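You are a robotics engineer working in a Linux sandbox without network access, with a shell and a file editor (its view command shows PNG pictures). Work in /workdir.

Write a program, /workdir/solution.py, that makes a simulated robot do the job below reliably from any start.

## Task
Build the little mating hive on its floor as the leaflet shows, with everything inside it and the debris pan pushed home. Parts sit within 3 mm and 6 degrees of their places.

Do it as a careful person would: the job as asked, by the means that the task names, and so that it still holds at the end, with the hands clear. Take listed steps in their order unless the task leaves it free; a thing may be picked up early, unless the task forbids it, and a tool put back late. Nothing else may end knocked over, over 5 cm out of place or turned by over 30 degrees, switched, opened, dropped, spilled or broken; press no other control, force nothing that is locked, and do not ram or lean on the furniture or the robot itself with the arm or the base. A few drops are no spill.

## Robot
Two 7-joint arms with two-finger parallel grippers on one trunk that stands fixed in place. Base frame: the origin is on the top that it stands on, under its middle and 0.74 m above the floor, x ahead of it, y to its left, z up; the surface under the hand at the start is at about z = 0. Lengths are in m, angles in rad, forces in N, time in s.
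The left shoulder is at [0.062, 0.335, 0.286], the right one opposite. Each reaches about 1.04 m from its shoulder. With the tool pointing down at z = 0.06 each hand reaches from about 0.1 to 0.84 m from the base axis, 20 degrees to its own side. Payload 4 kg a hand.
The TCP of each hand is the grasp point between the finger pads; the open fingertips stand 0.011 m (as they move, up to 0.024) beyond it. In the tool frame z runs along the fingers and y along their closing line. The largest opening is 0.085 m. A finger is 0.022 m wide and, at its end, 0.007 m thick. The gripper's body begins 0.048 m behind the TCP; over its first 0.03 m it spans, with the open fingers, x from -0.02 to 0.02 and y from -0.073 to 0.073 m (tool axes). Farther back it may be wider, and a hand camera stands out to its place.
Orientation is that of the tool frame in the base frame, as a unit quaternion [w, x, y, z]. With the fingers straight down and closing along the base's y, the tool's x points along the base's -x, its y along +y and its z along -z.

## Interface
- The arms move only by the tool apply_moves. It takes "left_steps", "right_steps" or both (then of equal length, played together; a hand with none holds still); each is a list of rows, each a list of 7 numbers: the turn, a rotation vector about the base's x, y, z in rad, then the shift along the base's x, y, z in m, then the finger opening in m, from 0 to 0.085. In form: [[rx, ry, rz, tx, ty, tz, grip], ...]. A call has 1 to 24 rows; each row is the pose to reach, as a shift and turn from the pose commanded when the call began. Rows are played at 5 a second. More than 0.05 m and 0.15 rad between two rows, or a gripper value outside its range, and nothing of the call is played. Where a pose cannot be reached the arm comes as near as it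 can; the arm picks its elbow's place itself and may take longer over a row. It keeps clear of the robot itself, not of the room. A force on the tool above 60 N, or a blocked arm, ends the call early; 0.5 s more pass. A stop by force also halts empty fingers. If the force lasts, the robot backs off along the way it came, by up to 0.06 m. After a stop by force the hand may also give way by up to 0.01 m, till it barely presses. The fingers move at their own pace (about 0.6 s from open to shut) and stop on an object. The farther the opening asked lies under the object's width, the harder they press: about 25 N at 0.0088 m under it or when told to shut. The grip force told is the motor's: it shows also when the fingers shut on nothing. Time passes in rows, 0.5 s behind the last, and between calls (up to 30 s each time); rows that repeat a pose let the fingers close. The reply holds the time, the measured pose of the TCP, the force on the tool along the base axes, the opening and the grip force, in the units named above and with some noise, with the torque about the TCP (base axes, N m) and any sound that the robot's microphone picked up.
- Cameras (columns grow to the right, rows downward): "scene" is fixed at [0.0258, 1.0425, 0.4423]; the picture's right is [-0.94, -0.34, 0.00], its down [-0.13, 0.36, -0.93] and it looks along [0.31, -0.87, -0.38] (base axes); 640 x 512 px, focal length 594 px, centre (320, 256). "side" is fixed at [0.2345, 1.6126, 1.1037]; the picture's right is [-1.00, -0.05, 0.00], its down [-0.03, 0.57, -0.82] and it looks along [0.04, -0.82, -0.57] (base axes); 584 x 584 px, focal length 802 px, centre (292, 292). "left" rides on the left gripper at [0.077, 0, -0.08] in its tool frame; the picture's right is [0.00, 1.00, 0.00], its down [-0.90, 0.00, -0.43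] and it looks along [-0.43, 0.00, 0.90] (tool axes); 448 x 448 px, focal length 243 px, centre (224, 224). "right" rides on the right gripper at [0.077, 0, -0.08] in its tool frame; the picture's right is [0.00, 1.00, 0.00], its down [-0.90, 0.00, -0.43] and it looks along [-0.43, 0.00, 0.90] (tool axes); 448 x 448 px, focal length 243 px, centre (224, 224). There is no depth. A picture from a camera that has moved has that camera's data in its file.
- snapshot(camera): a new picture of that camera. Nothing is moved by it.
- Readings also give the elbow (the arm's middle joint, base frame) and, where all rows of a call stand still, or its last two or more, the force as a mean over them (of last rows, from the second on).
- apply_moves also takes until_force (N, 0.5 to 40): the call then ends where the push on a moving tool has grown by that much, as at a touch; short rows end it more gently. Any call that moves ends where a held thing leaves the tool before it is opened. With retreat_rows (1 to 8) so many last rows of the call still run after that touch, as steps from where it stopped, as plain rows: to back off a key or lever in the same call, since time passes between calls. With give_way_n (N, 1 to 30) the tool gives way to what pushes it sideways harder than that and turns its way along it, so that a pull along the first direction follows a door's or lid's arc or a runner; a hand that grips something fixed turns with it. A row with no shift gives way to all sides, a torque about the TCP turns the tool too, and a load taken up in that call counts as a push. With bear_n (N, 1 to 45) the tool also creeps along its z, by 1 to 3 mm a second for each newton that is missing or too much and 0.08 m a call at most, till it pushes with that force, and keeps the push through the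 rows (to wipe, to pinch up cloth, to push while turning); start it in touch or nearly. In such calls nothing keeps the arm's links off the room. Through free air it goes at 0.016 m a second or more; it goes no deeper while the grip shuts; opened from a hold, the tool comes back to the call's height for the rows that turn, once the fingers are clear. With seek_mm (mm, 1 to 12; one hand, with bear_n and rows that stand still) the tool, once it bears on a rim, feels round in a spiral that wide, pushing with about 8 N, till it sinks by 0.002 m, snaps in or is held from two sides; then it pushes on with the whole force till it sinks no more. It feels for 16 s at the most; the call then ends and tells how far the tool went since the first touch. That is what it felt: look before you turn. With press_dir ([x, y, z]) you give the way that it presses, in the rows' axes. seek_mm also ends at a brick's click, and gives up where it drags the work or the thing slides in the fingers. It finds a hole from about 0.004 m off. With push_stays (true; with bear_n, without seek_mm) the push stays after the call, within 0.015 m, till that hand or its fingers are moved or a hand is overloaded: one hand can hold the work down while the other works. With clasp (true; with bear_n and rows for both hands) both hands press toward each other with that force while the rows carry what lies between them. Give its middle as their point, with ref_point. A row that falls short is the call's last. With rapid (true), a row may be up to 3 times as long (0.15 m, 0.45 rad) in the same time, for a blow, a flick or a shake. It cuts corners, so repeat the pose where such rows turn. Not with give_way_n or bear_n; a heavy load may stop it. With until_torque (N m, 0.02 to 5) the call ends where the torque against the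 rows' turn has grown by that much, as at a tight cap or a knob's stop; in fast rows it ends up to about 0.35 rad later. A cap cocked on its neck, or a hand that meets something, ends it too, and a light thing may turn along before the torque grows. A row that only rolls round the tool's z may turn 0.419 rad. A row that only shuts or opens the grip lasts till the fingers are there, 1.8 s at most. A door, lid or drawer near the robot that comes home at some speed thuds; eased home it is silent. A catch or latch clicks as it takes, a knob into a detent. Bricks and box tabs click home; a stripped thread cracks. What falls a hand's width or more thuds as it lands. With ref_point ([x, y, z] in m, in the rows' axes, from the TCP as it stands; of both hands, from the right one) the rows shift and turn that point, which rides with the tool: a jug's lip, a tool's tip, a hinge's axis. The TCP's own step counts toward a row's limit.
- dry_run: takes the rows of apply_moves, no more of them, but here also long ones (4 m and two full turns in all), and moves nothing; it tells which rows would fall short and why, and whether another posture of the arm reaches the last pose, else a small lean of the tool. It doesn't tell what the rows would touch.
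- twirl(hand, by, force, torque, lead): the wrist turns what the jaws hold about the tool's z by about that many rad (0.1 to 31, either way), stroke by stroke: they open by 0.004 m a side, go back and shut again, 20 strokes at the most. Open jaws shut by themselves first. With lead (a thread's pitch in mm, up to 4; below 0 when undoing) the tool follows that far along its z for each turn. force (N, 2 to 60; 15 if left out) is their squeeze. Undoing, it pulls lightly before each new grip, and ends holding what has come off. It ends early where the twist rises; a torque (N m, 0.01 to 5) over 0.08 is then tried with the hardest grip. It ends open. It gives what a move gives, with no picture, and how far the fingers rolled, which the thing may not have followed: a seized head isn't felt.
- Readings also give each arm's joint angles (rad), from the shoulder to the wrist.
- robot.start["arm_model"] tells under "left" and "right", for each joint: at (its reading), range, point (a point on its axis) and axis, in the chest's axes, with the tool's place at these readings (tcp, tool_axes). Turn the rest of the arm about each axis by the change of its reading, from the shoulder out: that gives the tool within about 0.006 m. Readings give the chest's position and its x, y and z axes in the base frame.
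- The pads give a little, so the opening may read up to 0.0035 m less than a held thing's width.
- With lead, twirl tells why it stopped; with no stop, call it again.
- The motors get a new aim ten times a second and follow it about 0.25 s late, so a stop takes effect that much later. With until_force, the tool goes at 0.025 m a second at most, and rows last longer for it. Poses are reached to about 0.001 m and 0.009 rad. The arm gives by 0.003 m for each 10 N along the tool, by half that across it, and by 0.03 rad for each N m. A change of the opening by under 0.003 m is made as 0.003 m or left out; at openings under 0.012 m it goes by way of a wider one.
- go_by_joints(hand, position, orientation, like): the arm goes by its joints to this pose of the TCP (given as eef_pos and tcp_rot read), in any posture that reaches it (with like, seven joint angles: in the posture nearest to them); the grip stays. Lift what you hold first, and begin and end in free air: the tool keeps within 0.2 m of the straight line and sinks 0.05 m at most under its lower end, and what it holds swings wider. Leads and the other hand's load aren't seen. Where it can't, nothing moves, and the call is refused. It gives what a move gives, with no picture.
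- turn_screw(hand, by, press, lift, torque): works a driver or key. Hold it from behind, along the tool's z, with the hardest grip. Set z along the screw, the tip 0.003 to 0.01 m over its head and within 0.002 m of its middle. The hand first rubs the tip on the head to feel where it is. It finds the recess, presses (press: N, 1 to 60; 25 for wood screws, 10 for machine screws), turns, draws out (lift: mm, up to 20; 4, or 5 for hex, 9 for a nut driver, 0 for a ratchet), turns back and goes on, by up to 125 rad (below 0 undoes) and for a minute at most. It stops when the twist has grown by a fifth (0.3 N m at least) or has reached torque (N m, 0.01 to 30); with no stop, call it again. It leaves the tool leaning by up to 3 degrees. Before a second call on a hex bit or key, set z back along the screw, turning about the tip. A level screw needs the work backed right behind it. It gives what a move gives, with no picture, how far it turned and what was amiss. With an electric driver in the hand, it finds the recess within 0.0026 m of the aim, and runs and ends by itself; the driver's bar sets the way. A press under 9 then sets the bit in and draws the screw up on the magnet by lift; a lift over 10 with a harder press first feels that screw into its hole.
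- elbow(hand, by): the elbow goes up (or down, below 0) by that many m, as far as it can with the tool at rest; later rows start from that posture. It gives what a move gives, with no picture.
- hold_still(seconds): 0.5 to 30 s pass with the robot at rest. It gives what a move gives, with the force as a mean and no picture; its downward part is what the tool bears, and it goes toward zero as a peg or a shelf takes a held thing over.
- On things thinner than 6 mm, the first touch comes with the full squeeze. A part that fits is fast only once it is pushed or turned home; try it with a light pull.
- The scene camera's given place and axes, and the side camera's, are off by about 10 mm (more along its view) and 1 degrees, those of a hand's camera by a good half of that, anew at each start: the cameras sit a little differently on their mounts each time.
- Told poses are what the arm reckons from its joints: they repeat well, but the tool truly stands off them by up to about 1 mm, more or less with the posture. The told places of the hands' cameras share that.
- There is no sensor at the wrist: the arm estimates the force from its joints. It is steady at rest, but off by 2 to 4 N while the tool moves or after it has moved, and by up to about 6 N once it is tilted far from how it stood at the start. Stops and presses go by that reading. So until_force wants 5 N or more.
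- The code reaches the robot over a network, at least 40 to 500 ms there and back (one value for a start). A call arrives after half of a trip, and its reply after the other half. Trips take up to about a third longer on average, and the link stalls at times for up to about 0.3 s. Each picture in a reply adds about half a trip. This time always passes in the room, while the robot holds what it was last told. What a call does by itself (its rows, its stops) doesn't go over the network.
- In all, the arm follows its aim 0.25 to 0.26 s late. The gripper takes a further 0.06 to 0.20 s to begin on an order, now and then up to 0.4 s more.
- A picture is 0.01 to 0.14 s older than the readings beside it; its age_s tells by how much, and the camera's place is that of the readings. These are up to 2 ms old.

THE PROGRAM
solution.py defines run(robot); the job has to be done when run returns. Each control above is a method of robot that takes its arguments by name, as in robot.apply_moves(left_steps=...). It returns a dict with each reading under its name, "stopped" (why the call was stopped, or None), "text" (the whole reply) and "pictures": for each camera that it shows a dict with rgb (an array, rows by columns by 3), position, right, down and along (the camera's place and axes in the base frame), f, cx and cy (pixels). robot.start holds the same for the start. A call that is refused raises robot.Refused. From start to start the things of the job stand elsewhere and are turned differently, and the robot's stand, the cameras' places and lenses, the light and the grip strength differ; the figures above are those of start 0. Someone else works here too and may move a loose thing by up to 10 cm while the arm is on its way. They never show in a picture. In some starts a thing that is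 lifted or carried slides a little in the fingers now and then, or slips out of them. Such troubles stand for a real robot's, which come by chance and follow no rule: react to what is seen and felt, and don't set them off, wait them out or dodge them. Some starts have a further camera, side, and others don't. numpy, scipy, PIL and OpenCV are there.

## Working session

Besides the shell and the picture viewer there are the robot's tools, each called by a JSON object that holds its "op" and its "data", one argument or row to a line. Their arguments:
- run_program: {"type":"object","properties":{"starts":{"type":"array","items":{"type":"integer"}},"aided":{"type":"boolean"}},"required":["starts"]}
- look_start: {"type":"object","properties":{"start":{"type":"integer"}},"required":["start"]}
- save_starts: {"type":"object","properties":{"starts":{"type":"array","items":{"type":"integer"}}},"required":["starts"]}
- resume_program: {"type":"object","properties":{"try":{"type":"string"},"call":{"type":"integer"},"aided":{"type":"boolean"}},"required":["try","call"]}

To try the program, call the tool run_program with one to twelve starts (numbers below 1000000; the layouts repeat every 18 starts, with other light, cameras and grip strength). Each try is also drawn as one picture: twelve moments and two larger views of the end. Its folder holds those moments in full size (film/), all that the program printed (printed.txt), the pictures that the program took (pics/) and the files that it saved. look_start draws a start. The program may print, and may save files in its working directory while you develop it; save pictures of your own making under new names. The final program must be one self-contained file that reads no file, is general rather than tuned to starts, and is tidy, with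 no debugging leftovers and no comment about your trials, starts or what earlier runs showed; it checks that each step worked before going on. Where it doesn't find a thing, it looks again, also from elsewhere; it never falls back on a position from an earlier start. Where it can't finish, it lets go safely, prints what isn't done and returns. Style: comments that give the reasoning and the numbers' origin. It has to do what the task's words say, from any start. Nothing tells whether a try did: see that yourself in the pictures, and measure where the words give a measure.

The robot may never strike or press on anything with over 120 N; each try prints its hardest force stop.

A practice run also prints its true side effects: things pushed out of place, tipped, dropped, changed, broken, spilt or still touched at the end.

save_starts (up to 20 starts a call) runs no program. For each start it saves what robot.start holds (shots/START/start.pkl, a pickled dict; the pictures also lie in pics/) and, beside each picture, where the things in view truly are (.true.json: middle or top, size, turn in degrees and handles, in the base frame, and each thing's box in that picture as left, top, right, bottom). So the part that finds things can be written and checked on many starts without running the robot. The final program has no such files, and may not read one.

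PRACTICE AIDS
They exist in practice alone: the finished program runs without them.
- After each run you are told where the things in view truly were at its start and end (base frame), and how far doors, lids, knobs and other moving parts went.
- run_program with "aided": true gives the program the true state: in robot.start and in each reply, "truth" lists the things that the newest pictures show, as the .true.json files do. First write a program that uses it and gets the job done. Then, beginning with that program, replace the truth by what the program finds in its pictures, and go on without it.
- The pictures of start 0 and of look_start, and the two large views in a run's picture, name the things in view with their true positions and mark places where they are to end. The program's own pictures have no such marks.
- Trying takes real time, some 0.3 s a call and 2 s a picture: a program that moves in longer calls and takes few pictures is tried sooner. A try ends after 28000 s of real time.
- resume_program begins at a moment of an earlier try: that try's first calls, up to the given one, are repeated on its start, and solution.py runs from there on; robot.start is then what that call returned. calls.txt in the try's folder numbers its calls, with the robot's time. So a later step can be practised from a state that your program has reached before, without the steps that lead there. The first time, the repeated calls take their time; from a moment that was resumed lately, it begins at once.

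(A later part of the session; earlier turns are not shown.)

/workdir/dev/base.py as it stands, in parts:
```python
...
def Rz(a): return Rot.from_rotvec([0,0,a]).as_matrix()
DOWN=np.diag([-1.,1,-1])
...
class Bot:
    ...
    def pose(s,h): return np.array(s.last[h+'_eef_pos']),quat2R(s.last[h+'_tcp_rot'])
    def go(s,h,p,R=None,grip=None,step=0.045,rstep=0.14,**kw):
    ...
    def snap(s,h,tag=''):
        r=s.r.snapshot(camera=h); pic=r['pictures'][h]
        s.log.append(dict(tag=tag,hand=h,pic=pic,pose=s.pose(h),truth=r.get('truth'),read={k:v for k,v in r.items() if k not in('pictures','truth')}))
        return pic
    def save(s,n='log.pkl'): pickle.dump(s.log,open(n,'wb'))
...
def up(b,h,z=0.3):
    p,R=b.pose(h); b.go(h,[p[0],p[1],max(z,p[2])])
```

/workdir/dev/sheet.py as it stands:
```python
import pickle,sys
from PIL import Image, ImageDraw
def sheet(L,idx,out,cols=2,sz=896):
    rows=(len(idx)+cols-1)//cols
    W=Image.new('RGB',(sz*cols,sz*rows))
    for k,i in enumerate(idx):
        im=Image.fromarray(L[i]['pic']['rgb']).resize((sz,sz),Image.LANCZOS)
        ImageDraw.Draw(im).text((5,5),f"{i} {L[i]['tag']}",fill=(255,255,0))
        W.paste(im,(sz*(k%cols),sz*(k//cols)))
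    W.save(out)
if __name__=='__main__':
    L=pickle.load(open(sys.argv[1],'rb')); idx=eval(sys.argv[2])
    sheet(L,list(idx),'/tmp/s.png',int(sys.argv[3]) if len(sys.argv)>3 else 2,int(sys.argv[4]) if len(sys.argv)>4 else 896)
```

{"op": "run_program", "data": {
  "starts": [1],
  "aided": true
}}

```text
start 1: the program ran to its end; ended at 139 s after 114 calls; force stops 0; side effects: none; picture: runs/004_start1/film.png
truly, at the start (base frame, m): hive floor middle [0.243, 0.09, 0.067], turned 87.0 degrees; debris pan middle [0.448, 0.322, 0.014], turned -95.0 degrees; notched side wall middle [0.264, 0.388, 0.058], turned -94.0 degrees; notched side wall middle [0.308, 0.385, 0.058], turned -94.0 degrees; entrance wall middle [0.176, 0.394, 0.058], turned -94.0 degrees; end wall middle [0.22, 0.391, 0.058], turned -94.0 degrees; wax frame middle [0.231, -0.194, 0.051], turned -97.0 degrees; wax frame middle [0.237, -0.148, 0.051], turned -97.0 degrees; wax frame middle [0.243, -0.103, 0.051], turned -97.0 degrees; queen excluder middle [0.226, -0.24, 0.057], turned -97.0 degrees; feeder middle [0.404, -0.157, 0.04], turned -4.0 degrees; bee candy middle [0.026, -0.139, 0.017], turned 146.0 degrees; crown board middle [0.417, 0.634, 0.011], turned 85.0 degrees; queen cell middle [0.395, 0.429, 0.022], turned 115.0 degrees; entrance block middle [0.205, 0.581, 0.012], turned -60.0 degrees; hive roof middle [0.53, -0.422, 0.029], turned -108.0 degrees
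truly, at the end (base frame, m): hive floor middle [0.243, 0.09, 0.067], turned 87.0 degrees; debris pan middle [0.448, 0.322, 0.014], turned -95.0 degrees; notched side wall middle [0.264, 0.388, 0.058], turned -94.0 degrees; notched side wall middle [0.308, 0.385, 0.058], turned -94.0 degrees; entrance wall middle [0.176, 0.394, 0.058], turned -94.0 degrees; end wall middle [0.22, 0.391, 0.058], turned -94.0 degrees; wax frame middle [0.231, -0.194, 0.051], turned -97.0 degrees; wax frame middle [0.237, -0.148, 0.051], turned -97.0 degrees; wax frame middle [0.243, -0.103, 0.051], turned -97.0 degrees; queen excluder middle [0.226, -0.24, 0.057], turned -97.0 degrees; feeder middle [0.404, -0.157, 0.04], turned -4.0 degrees; bee candy middle [0.026, -0.139, 0.017], turned 146.0 degrees; crown board middle [0.417, 0.634, 0.011], turned 85.0 degrees; queen cell middle [0.414, 0.441, 0.008], turned 121.0 degrees; entrance block middle [0.205, 0.581, 0.012], turned -60.0 degrees; hive roof middle [0.53, -0.422, 0.029], turned -108.0 degrees
short left [0.23049855 0.39       0.17892704] 0.0124
STOP stopped in row 7 (right hand): the arm was blocked (forearm on something outside); the commanded pose is now the measured one
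short right [ 0.235      -0.25065696  0.1732805 ] 0.0142
short right [ 0.27483476 -0.20983476  0.16573701] 0.0151
short right [ 0.20183323 -0.20316677  0.17024456] 0.0253
short right [ 0.53       -0.40749855  0.14892704] 0.248
STOP stopped in row 4 (right hand): the arm was blocked (forearm on something outside); the commanded pose is now the measured one
short right [ 0.49016524 -0.46183476  0.13573701] 0.2061
STOP stopped in row 2 (right hand): the arm was blocked (forearm on something outside); the commanded pose is now the measured one
short right [ 0.46466393 -0.422       0.13042475] 0.1686
STOP stopped in row 2 (right hand): the arm was blocked (forearm on something outside); the commanded pose is now the measured one
short right [ 0.49016524 -0.38216524  0.13573701] 0.137
STOP stopped in row 2 (right hand): the arm was blocked (forearm on something outside); the commanded pose is now the measured one
short right [ 0.53       -0.39495146  0.14671465] 0.1645
STOP stopped in row 2 (right hand): the arm was blocked; the commanded pose is now the measured one
short right [np.float64(0.4381), np.float64(-0.27), 0.3] 0.0911
```

View /workdir/runs/004_start1/film.png

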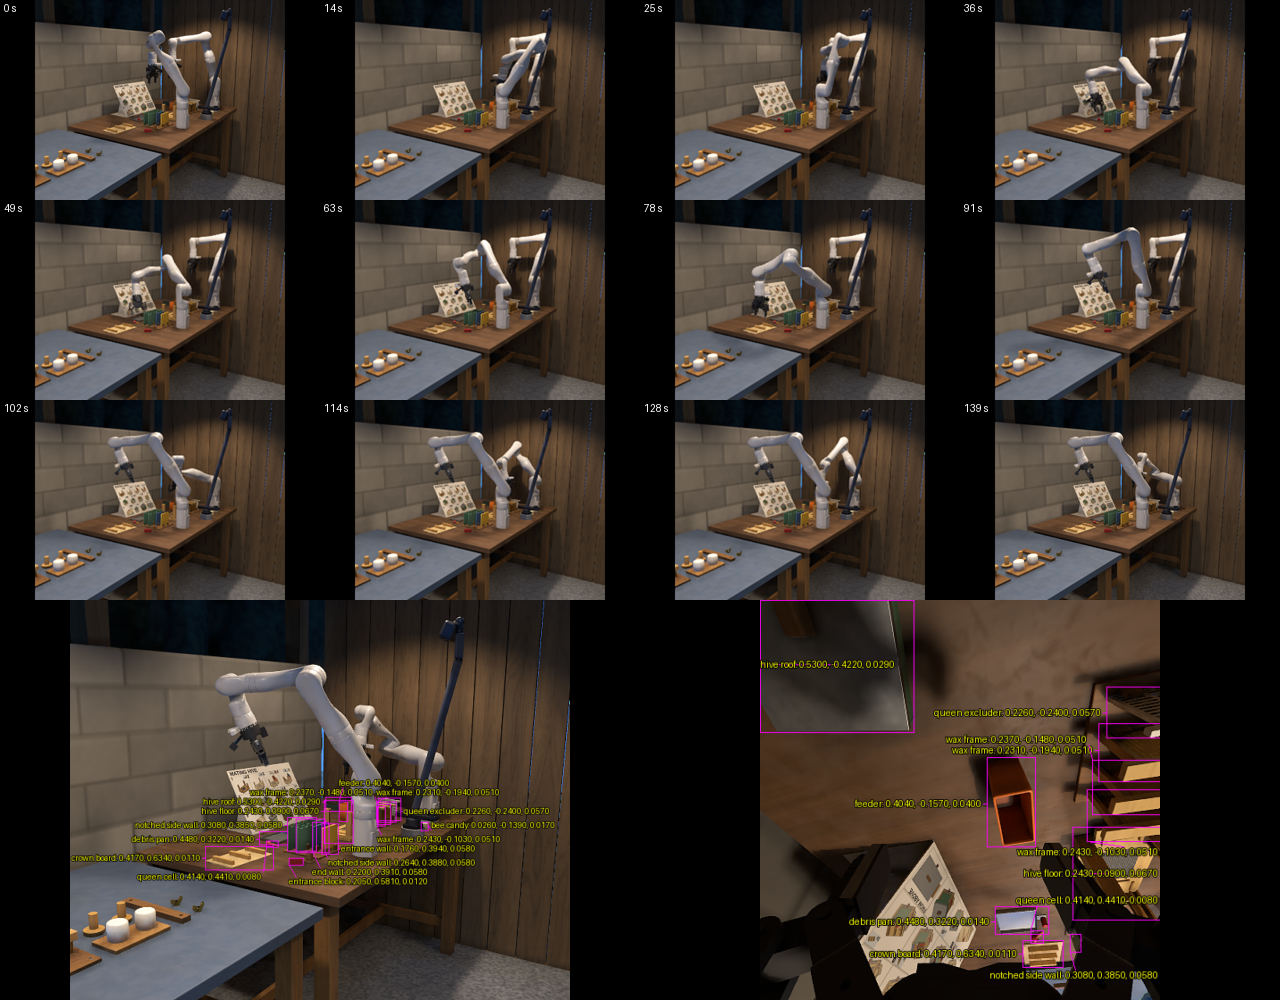

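```bash
cd /workdir; python3 dev/sheet.py runs/004_start1/log.pkl '[4,5,6,7,8,9,10,11,13]' 3 640; python3 -c "
import pickle
L=pickle.load(open('runs/004_start1/log.pkl','rb'))
for i,l in enumerate(L):
    print(i,l['tag'],l['pose'][0],[ (t['centre'],t['tilt']) for t in l['truth'] if t['name']=='queen cell'])
"
```

```text
0 floor [0.2504 0.0899 0.198 ] [([0.395, 0.429, 0.022], 0)]
1 floor [0.2475 0.0969 0.1988] [([0.395, 0.429, 0.022], 0)]
2 floor [0.2386 0.0961 0.1981] [([0.395, 0.429, 0.022], 0)]
3 floor [0.2356 0.0898 0.1982] [([0.395, 0.429, 0.022], 0)]
4 floor [0.3599 0.0902 0.1033] [([0.395, 0.429, 0.022], 0)]
5 floor [0.3475 0.1363 0.0873] [([0.395, 0.429, 0.022], 0)]
6 floor [0.3443 0.036  0.0876] [([0.395, 0.429, 0.022], 0)]
7 floor [ 0.2428 -0.0478  0.1739] [([0.395, 0.429, 0.022], 0)]
8 pan [0.4487 0.3448 0.0796] [([0.395, 0.429, 0.022], 0)]
9 pan [0.4367 0.3127 0.0815] [([0.395, 0.429, 0.022], 0)]
10 pan [0.4636 0.3069 0.0808] [([0.395, 0.429, 0.022], 0)]
11 pan [0.4689 0.322  0.08  ] [([0.395, 0.429, 0.022], 0)]
12 pan [0.4254 0.3148 0.0802] [([0.395, 0.429, 0.022], 0)]
13 cell [0.3688 0.4287 0.0753] [([0.427, 0.449, 0.013], 89)]
14 cell [0.4113 0.4294 0.079 ] [([0.414, 0.441, 0.008], 76)]
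15 cell [0.4069 0.4403 0.0796] [([0.414, 0.441, 0.008], 76)]
16 cell [0.4061 0.4173 0.0787] [([0.414, 0.441, 0.008], 76)]
17 walls [0.2422 0.3917 0.1827] [([0.414, 0.441, 0.008], 76)]
18 walls [0.3154 0.3902 0.1807] [([0.414, 0.441, 0.008], 76)]
19 walls [0.2847 0.3503 0.1657] [([0.414, 0.441, 0.008], 76)]
20 walls [0.2454 0.3732 0.1777] [([0.414, 0.441, 0.008], 76)]
21 walls [0.2868 0.4331 0.1866] [([0.414, 0.441, 0.008], 76)]
22 walls [0.2382 0.3763 0.1797] [([0.414, 0.441, 0.008], 76)]
23 crown [0.4012 0.6277 0.1101] [([0.414, 0.441, 0.008], 76)]
24 crown [0.4582 0.6339 0.1019] [([0.414, 0.441, 0.008], 76)]
25 crown [0.4471 0.6049 0.1008] [([0.414, 0.441, 0.008], 76)]
26 crown [0.4176 0.6259 0.1106] [([0.414, 0.441, 0.008], 76)]
27 crown [0.3922 0.61   0.1049] [([0.414, 0.441, 0.008], 76)]
28 block [0.1861 0.6004 0.061 ] [([0.414, 0.441, 0.008], 76)]
29 block [0.2172 0.5811 0.0682] [([0.414, 0.441, 0.008], 76)]
30 block [0.2136 0.5898 0.0669] [([0.414, 0.441, 0.008], 76)]
31 floor [0.251  0.09   0.1991] [([0.414, 0.441, 0.008], 76)]
32 floor [0.2461 0.0958 0.1971] [([0.414, 0.441, 0.008], 76)]
33 floor [0.2394 0.0969 0.1988] [([0.414, 0.441, 0.008], 76)]
34 frames [ 0.2282 -0.1573  0.1786] [([0.414, 0.441, 0.008], 76)]
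35 frames [ 0.2325 -0.2368  0.1747] [([0.414, 0.441, 0.008], 76)]
36 frames [ 0.2619 -0.2173  0.1681] [([0.414, 0.441, 0.008], 76)]
37 frames [ 0.2264 -0.2091  0.1704] [([0.414, 0.441, 0.008], 76)]
38 frames [ 0.2522 -0.1692  0.1588] [([0.414, 0.441, 0.008], 76)]
39 frames [ 0.2096 -0.1442  0.1747] [([0.414, 0.441, 0.008], 76)]
40 frames [ 0.2344 -0.1232  0.1691] [([0.414, 0.441, 0.008], 76)]
41 feeder [ 0.405  -0.1846  0.1372] [([0.414, 0.441, 0.008], 76)]
42 feeder [ 0.3845 -0.1371  0.1379] [([0.414, 0.441, 0.008], 76)]
43 feeder [ 0.3995 -0.157   0.1421] [([0.414, 0.441, 0.008], 76)]
44 feeder [ 0.3845 -0.177   0.1366] [([0.414, 0.441, 0.008], 76)]
45 feeder [ 0.4046 -0.1843  0.1371] [([0.414, 0.441, 0.008], 76)]
46 roof [ 0.4154 -0.207   0.2393] [([0.414, 0.441, 0.008], 76)]
47 roof [ 0.436  -0.2769  0.2087] [([0.414, 0.441, 0.008], 76)]
48 roof [ 0.4364 -0.2749  0.2079] [([0.414, 0.441, 0.008], 76)]
49 roof [ 0.4384 -0.2762  0.2055] [([0.414, 0.441, 0.008], 76)]
50 roof [ 0.4381 -0.27    0.2016] [([0.414, 0.441, 0.008], 76)]
```

View /tmp/s.png

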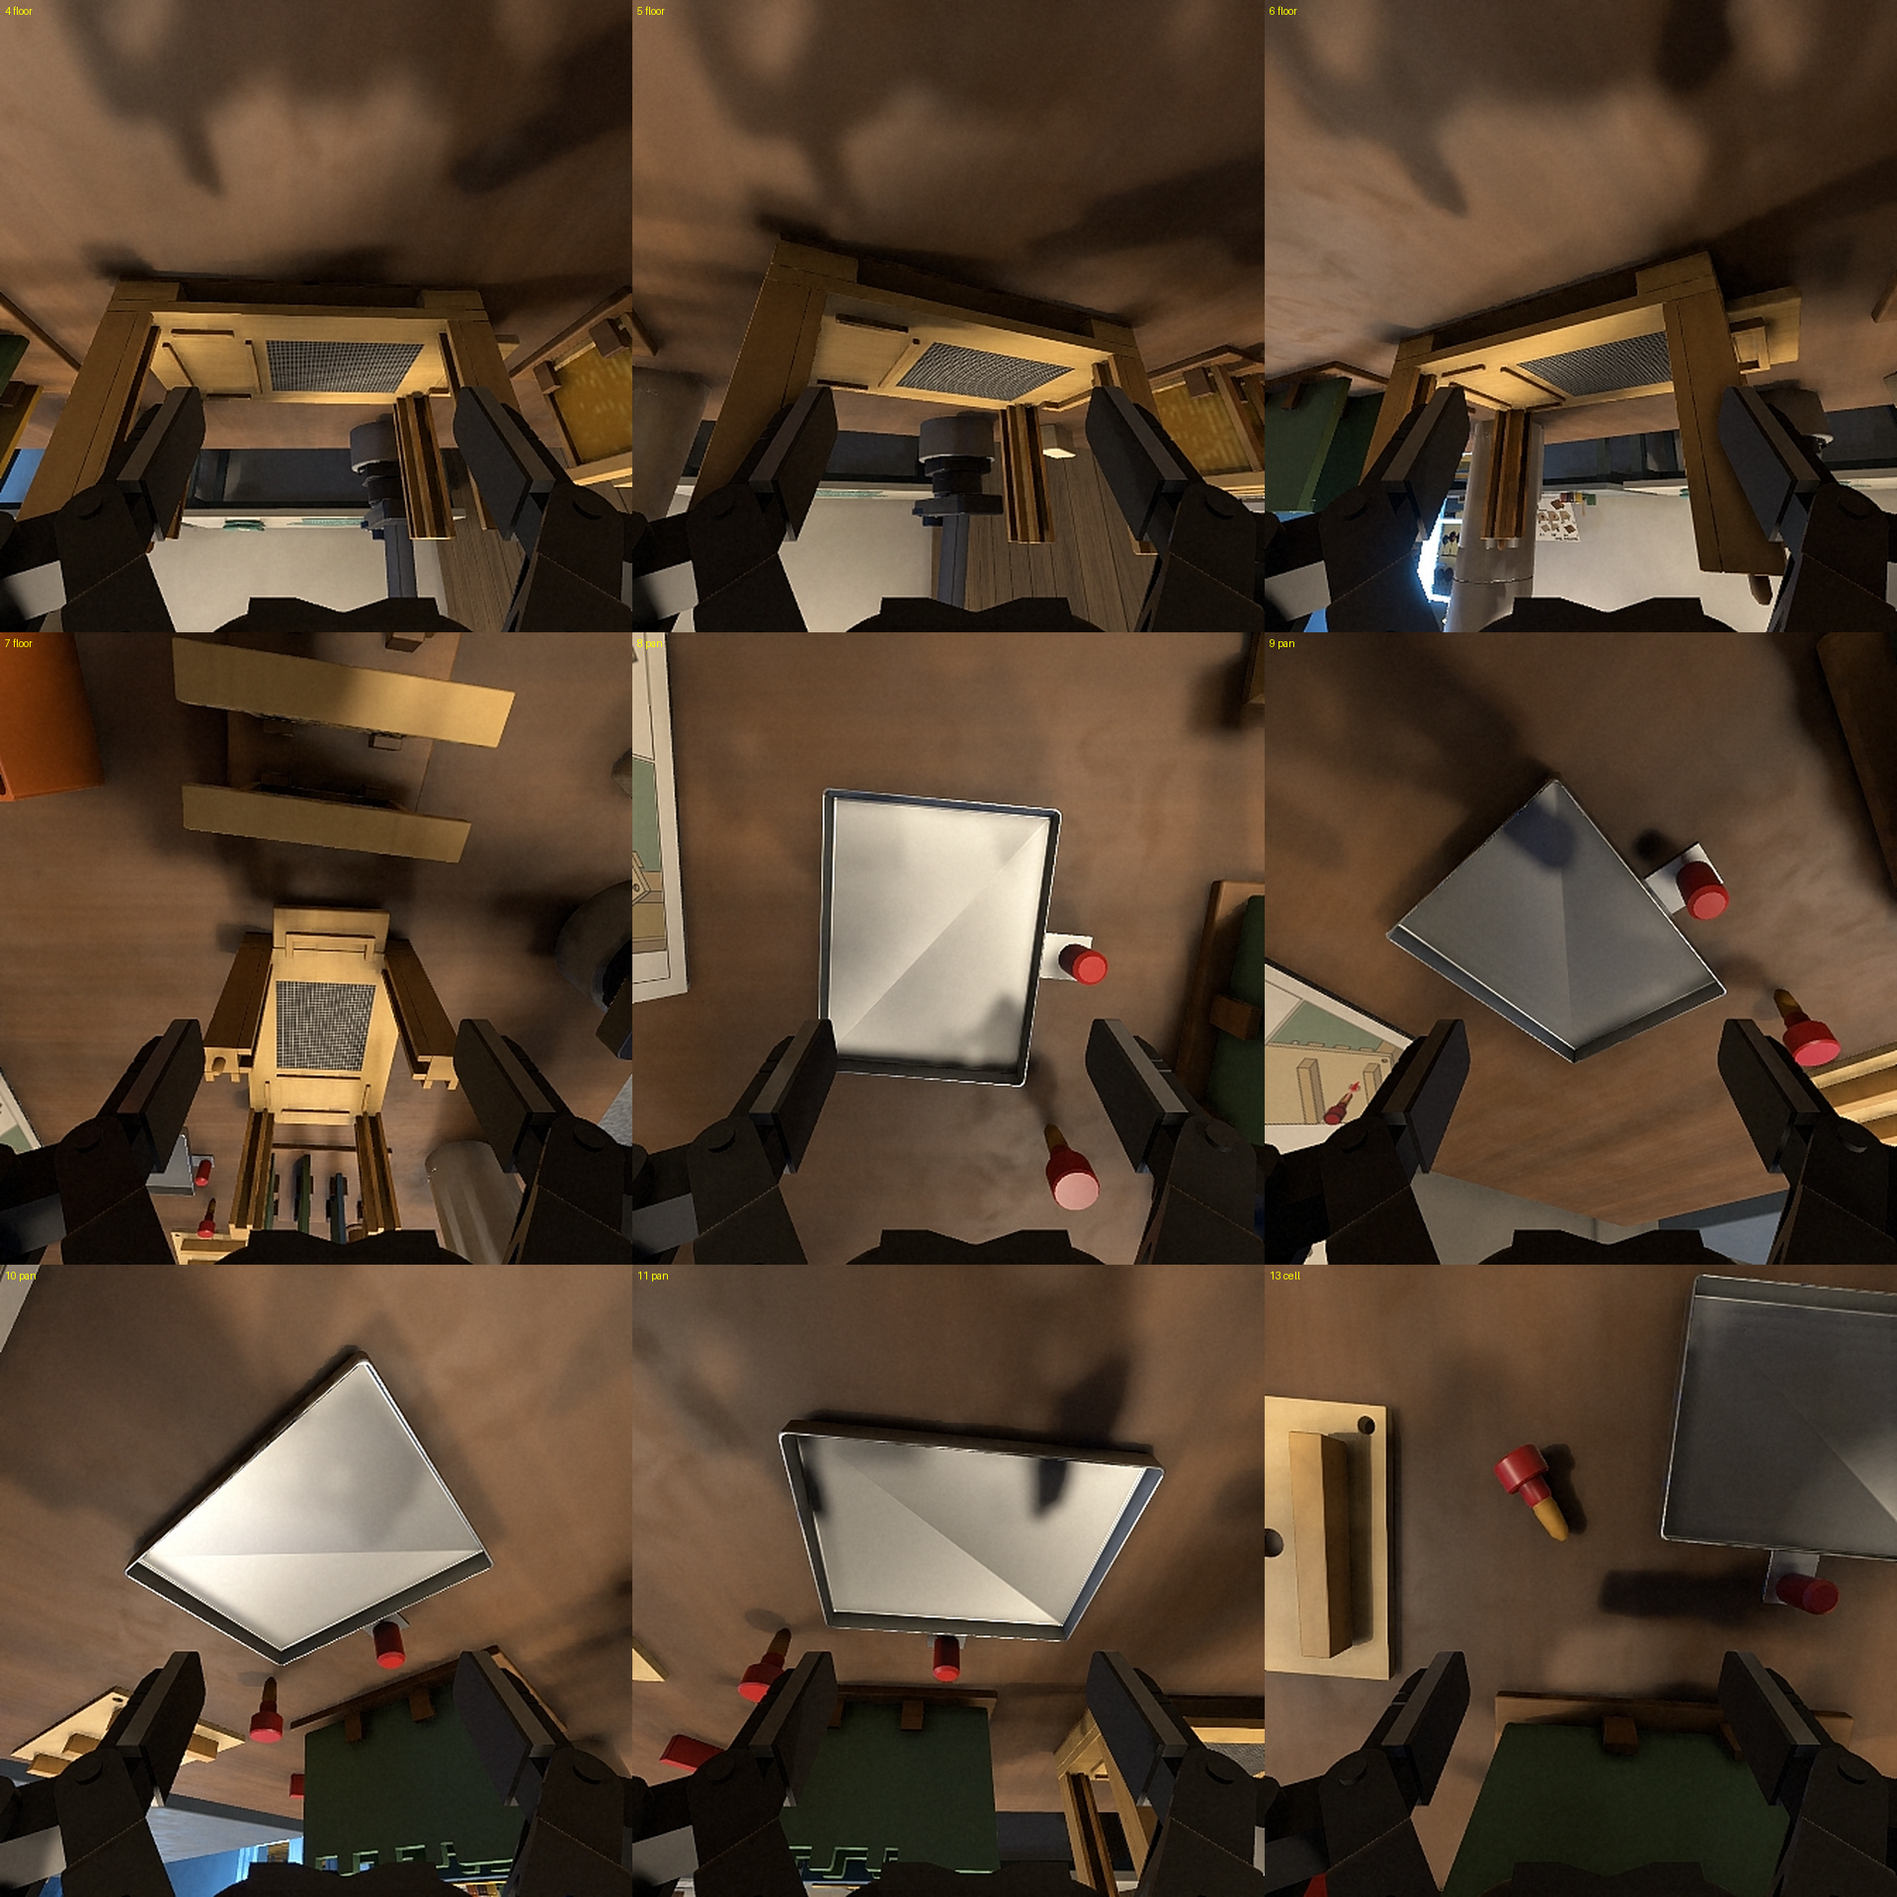

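```bash
cd /workdir; python3 dev/sheet.py runs/004_start1/log.pkl '[14,17,18,19,20,23,25,28,29]' 3 640; cp /tmp/s.png /tmp/s1.png;  python3 dev/sheet.py runs/004_start1/log.pkl '[34,35,36,38,39,40,41,42,47]' 3 640
```

```text
(no output)
```

View /tmp/s1.png

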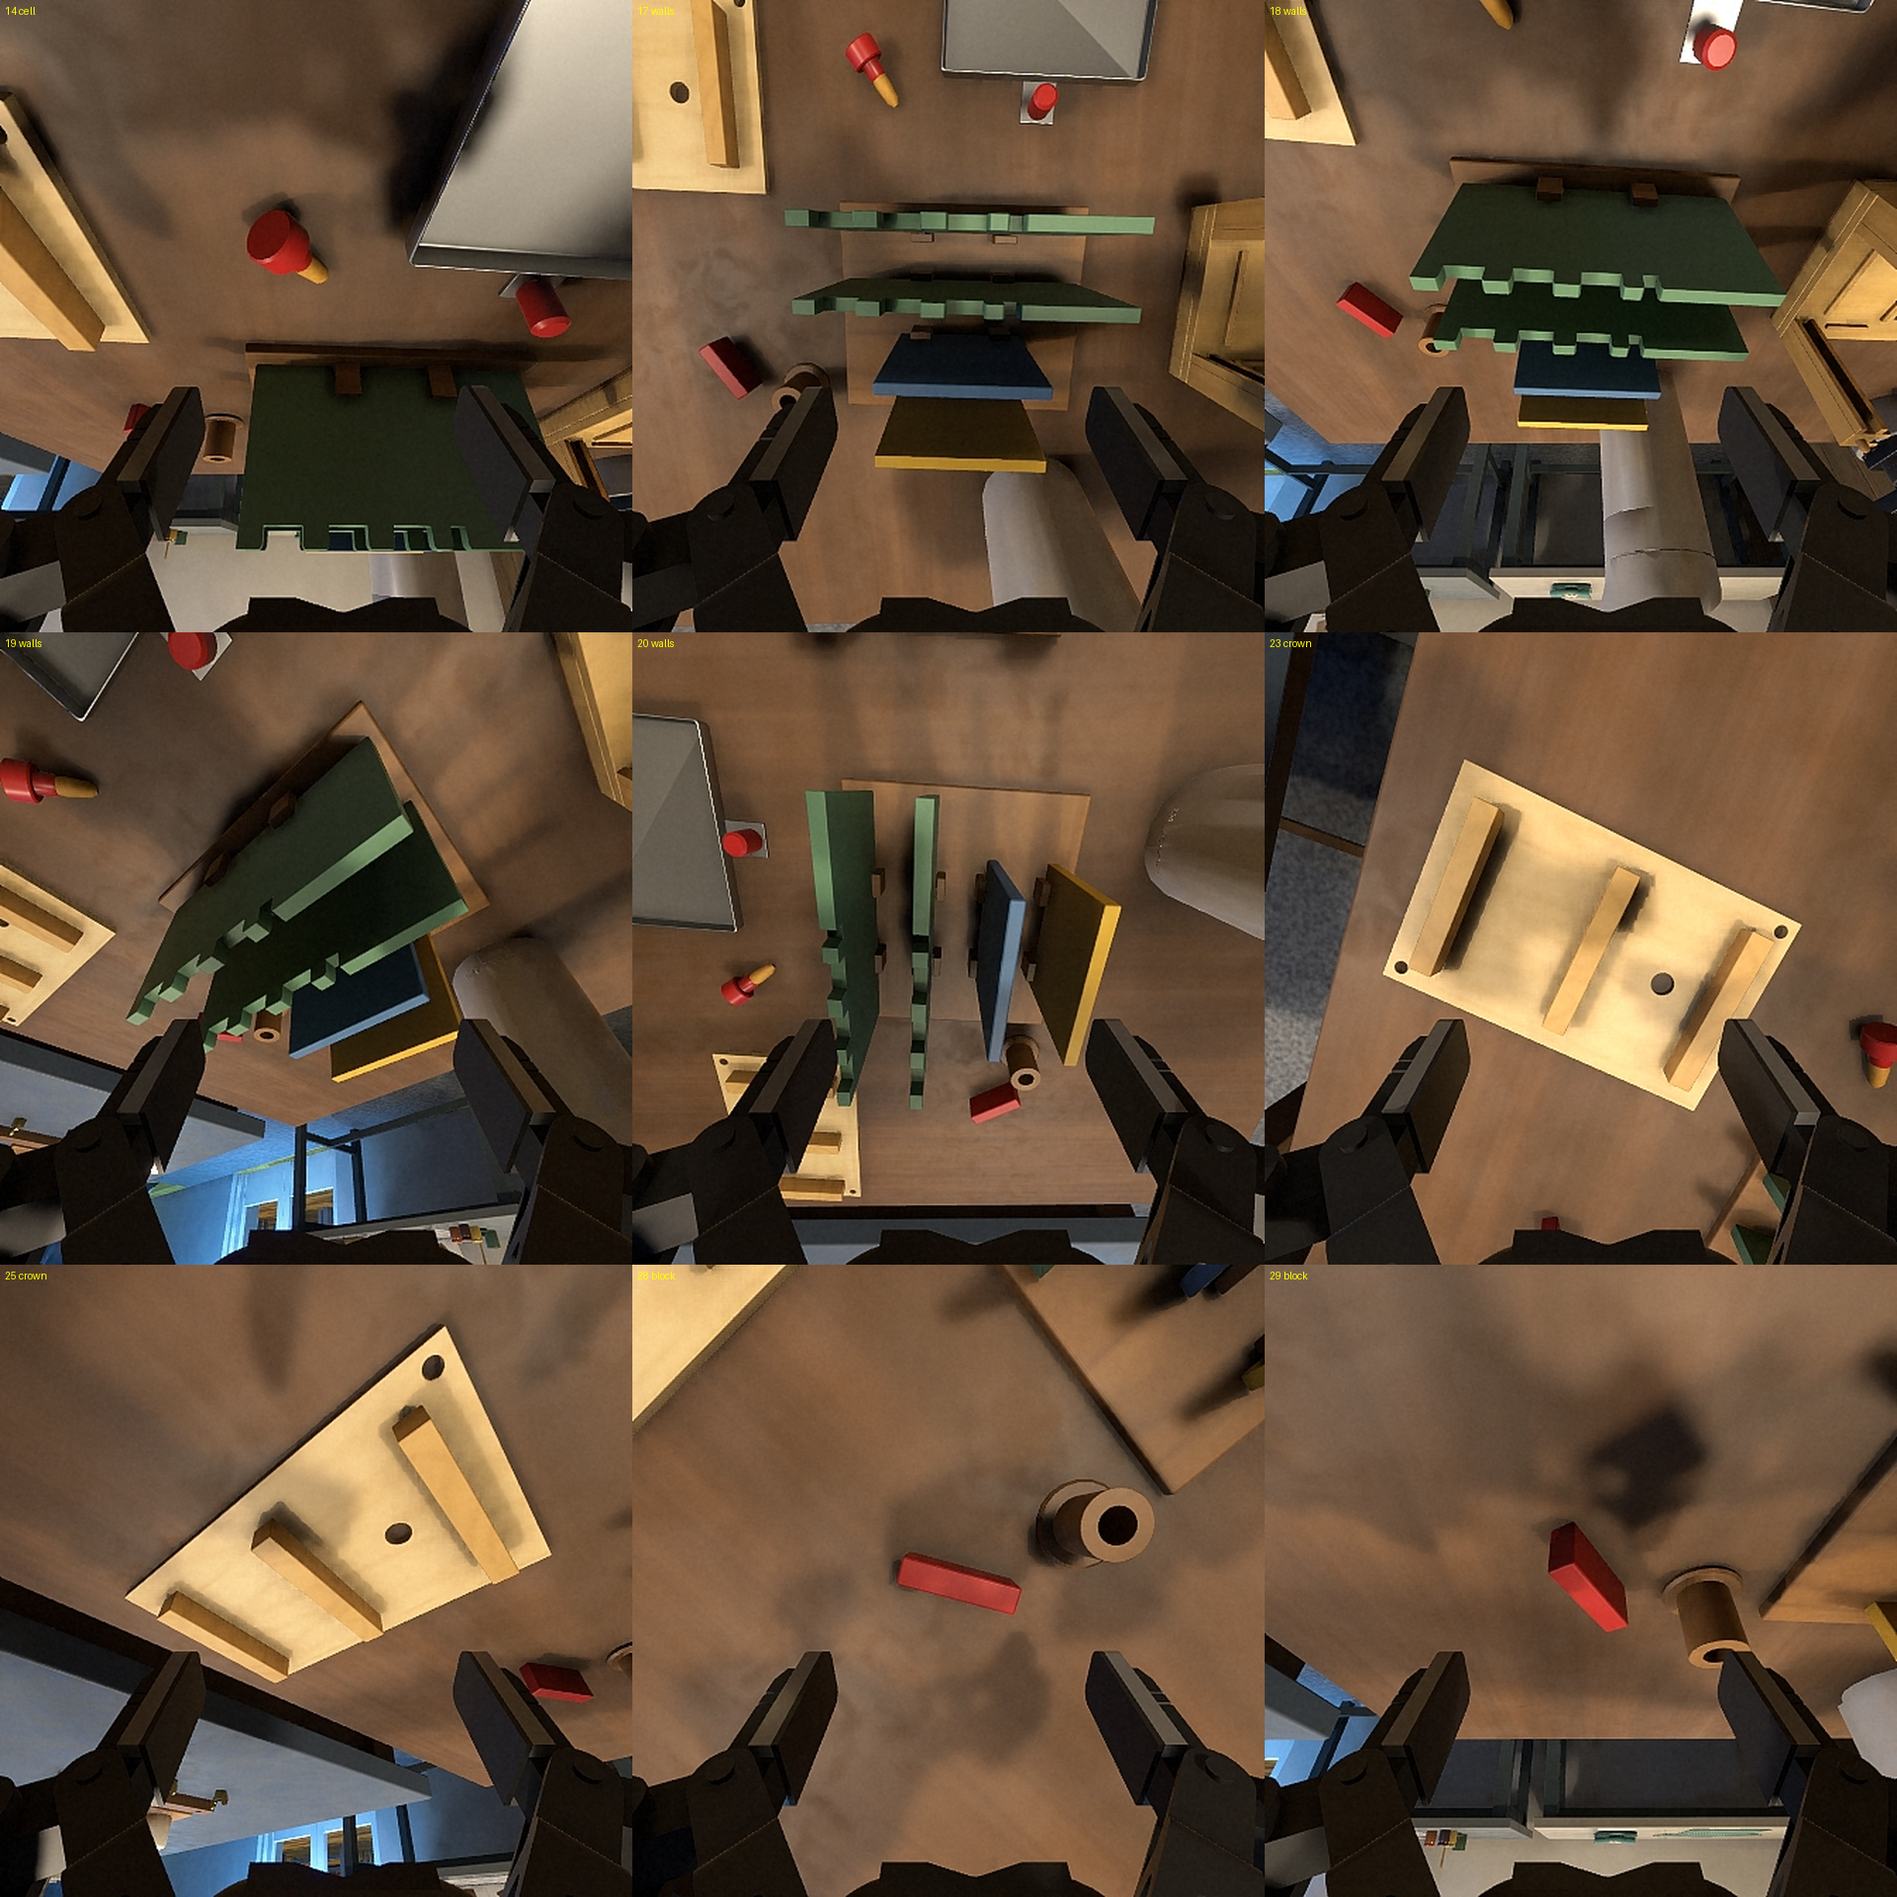

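View /tmp/s.png

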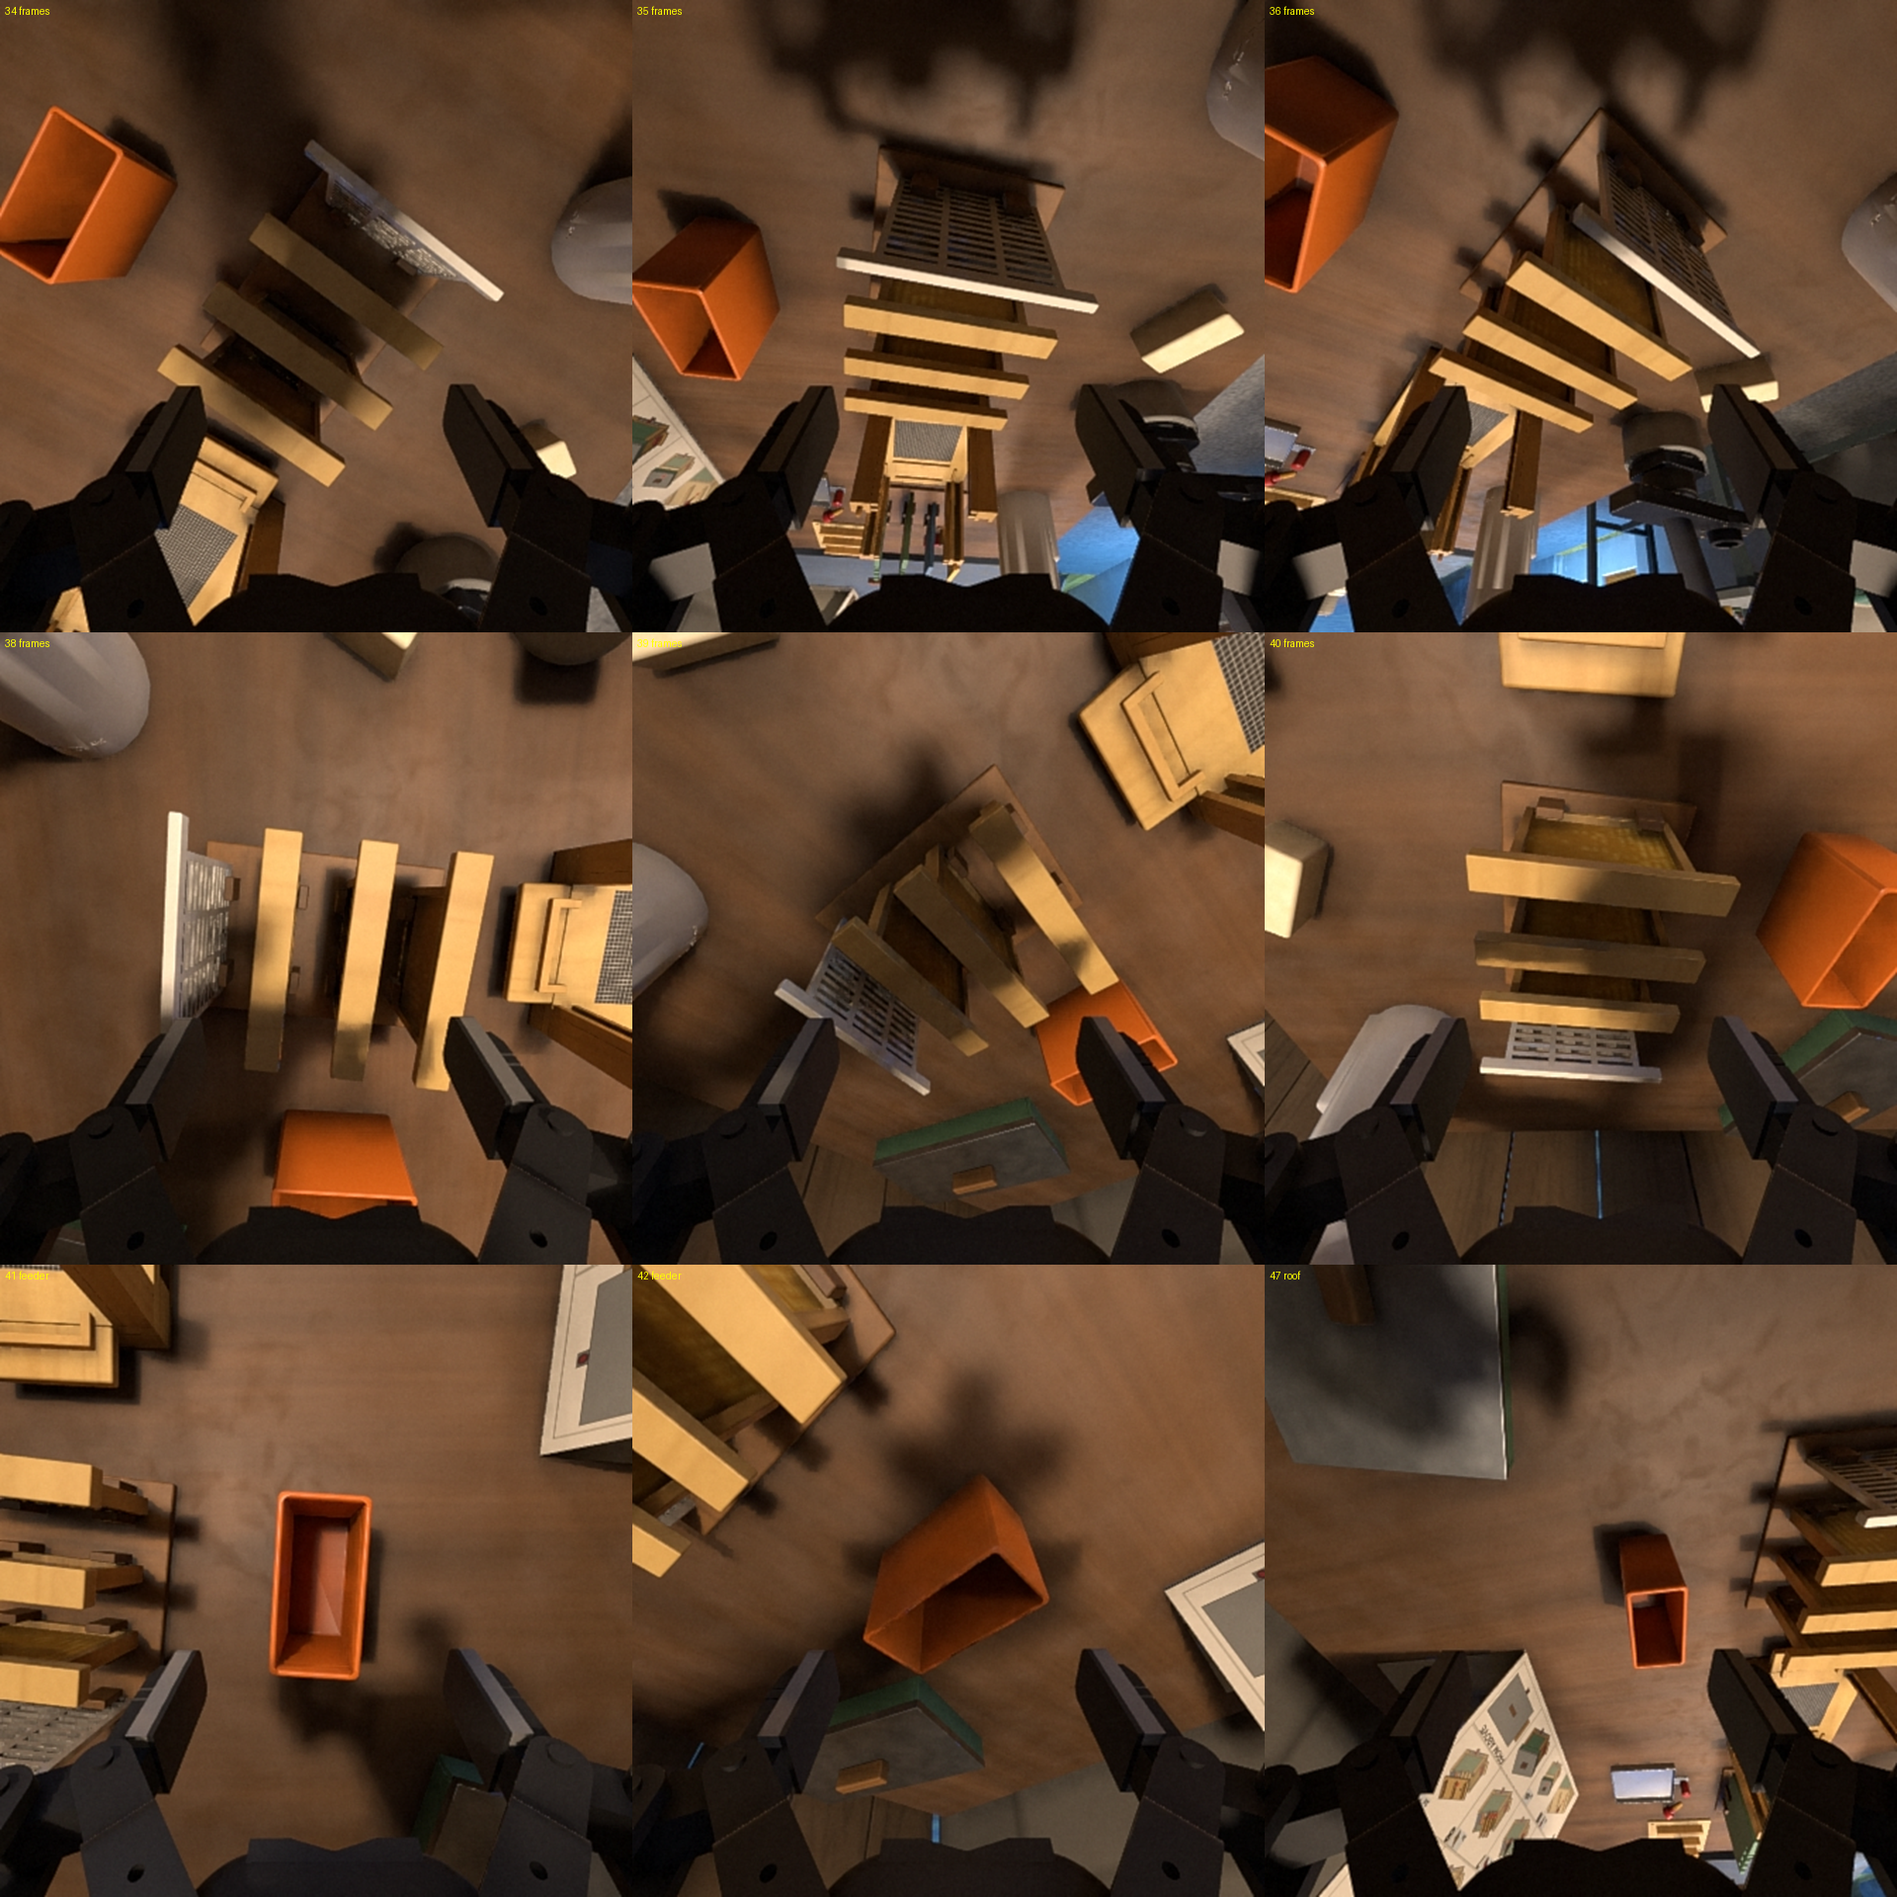

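```bash
cd /workdir; cat dev/base.py > solution.py; cat >> solution.py <<'E'
def find(r,name):
    return [t for t in r['truth'] if t['name']==name]
def run(robot):
    b=Bot(robot)
    T=robot.start['truth']
    if isinstance(T,dict): print(T.keys())
    cell=find(robot.start,'queen cell')[0]; fl=find(robot.start,'hive floor')[0]
    c=np.array(cell['centre'])
    b.go('right',[0.35,-0.45,0.35])
    b.go('left',[c[0],c[1],0.3])
    for z in (0.2,0.15,0.11,0.08,0.06):
        b.go('left',[c[0],c[1],z])
        r=robot.snapshot(camera='left'); print(z,b.last['time_s'],[(t['centre'],t['tilt']) for t in find(r,'queen cell')])
    b.go('left',[c[0],c[1],0.3])
    a=np.radians(fl['yaw']); R=Rz(a); o=np.array(fl['centre']); o[2]=0
    sg=1 if (R@[0,1,0])[0]>0 else -1
    post=o+R@[0.112,sg*0.056,0]
    Rt=Rz(a+(np.pi/2 if np.sin(a)<0 else -np.pi/2))@DOWN
    b.go('left',post+[0,0,0.3],Rt,grip=0.05)
    b.go('left',post+[0,0,0.11],Rt)
    b.snap('left')
    b.go('left',post+[0,0,0.11],Rt,grip=0.015); r=robot.hold_still(seconds=1); b.last=r; print(r['left_finger_gap'],r['left_grasp_force'],r['left_ft_force'])
    for dx in (0.005,0.01,0.03,0.07):
        r=b.go('left',post+[dx,0,0.11],Rt,step=0.005,until_force=25); print(dx,r['left_eef_pos'],r['left_ft_force'],r['left_torque'])
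        if r['stopped']: break
    b.snap('left')
    b.go('left',b.pose('left')[0],grip=0.05); b.last=robot.hold_still(seconds=1)
    up(b,'left',0.3)
    b.save()
E
```

```text
(no output)
```

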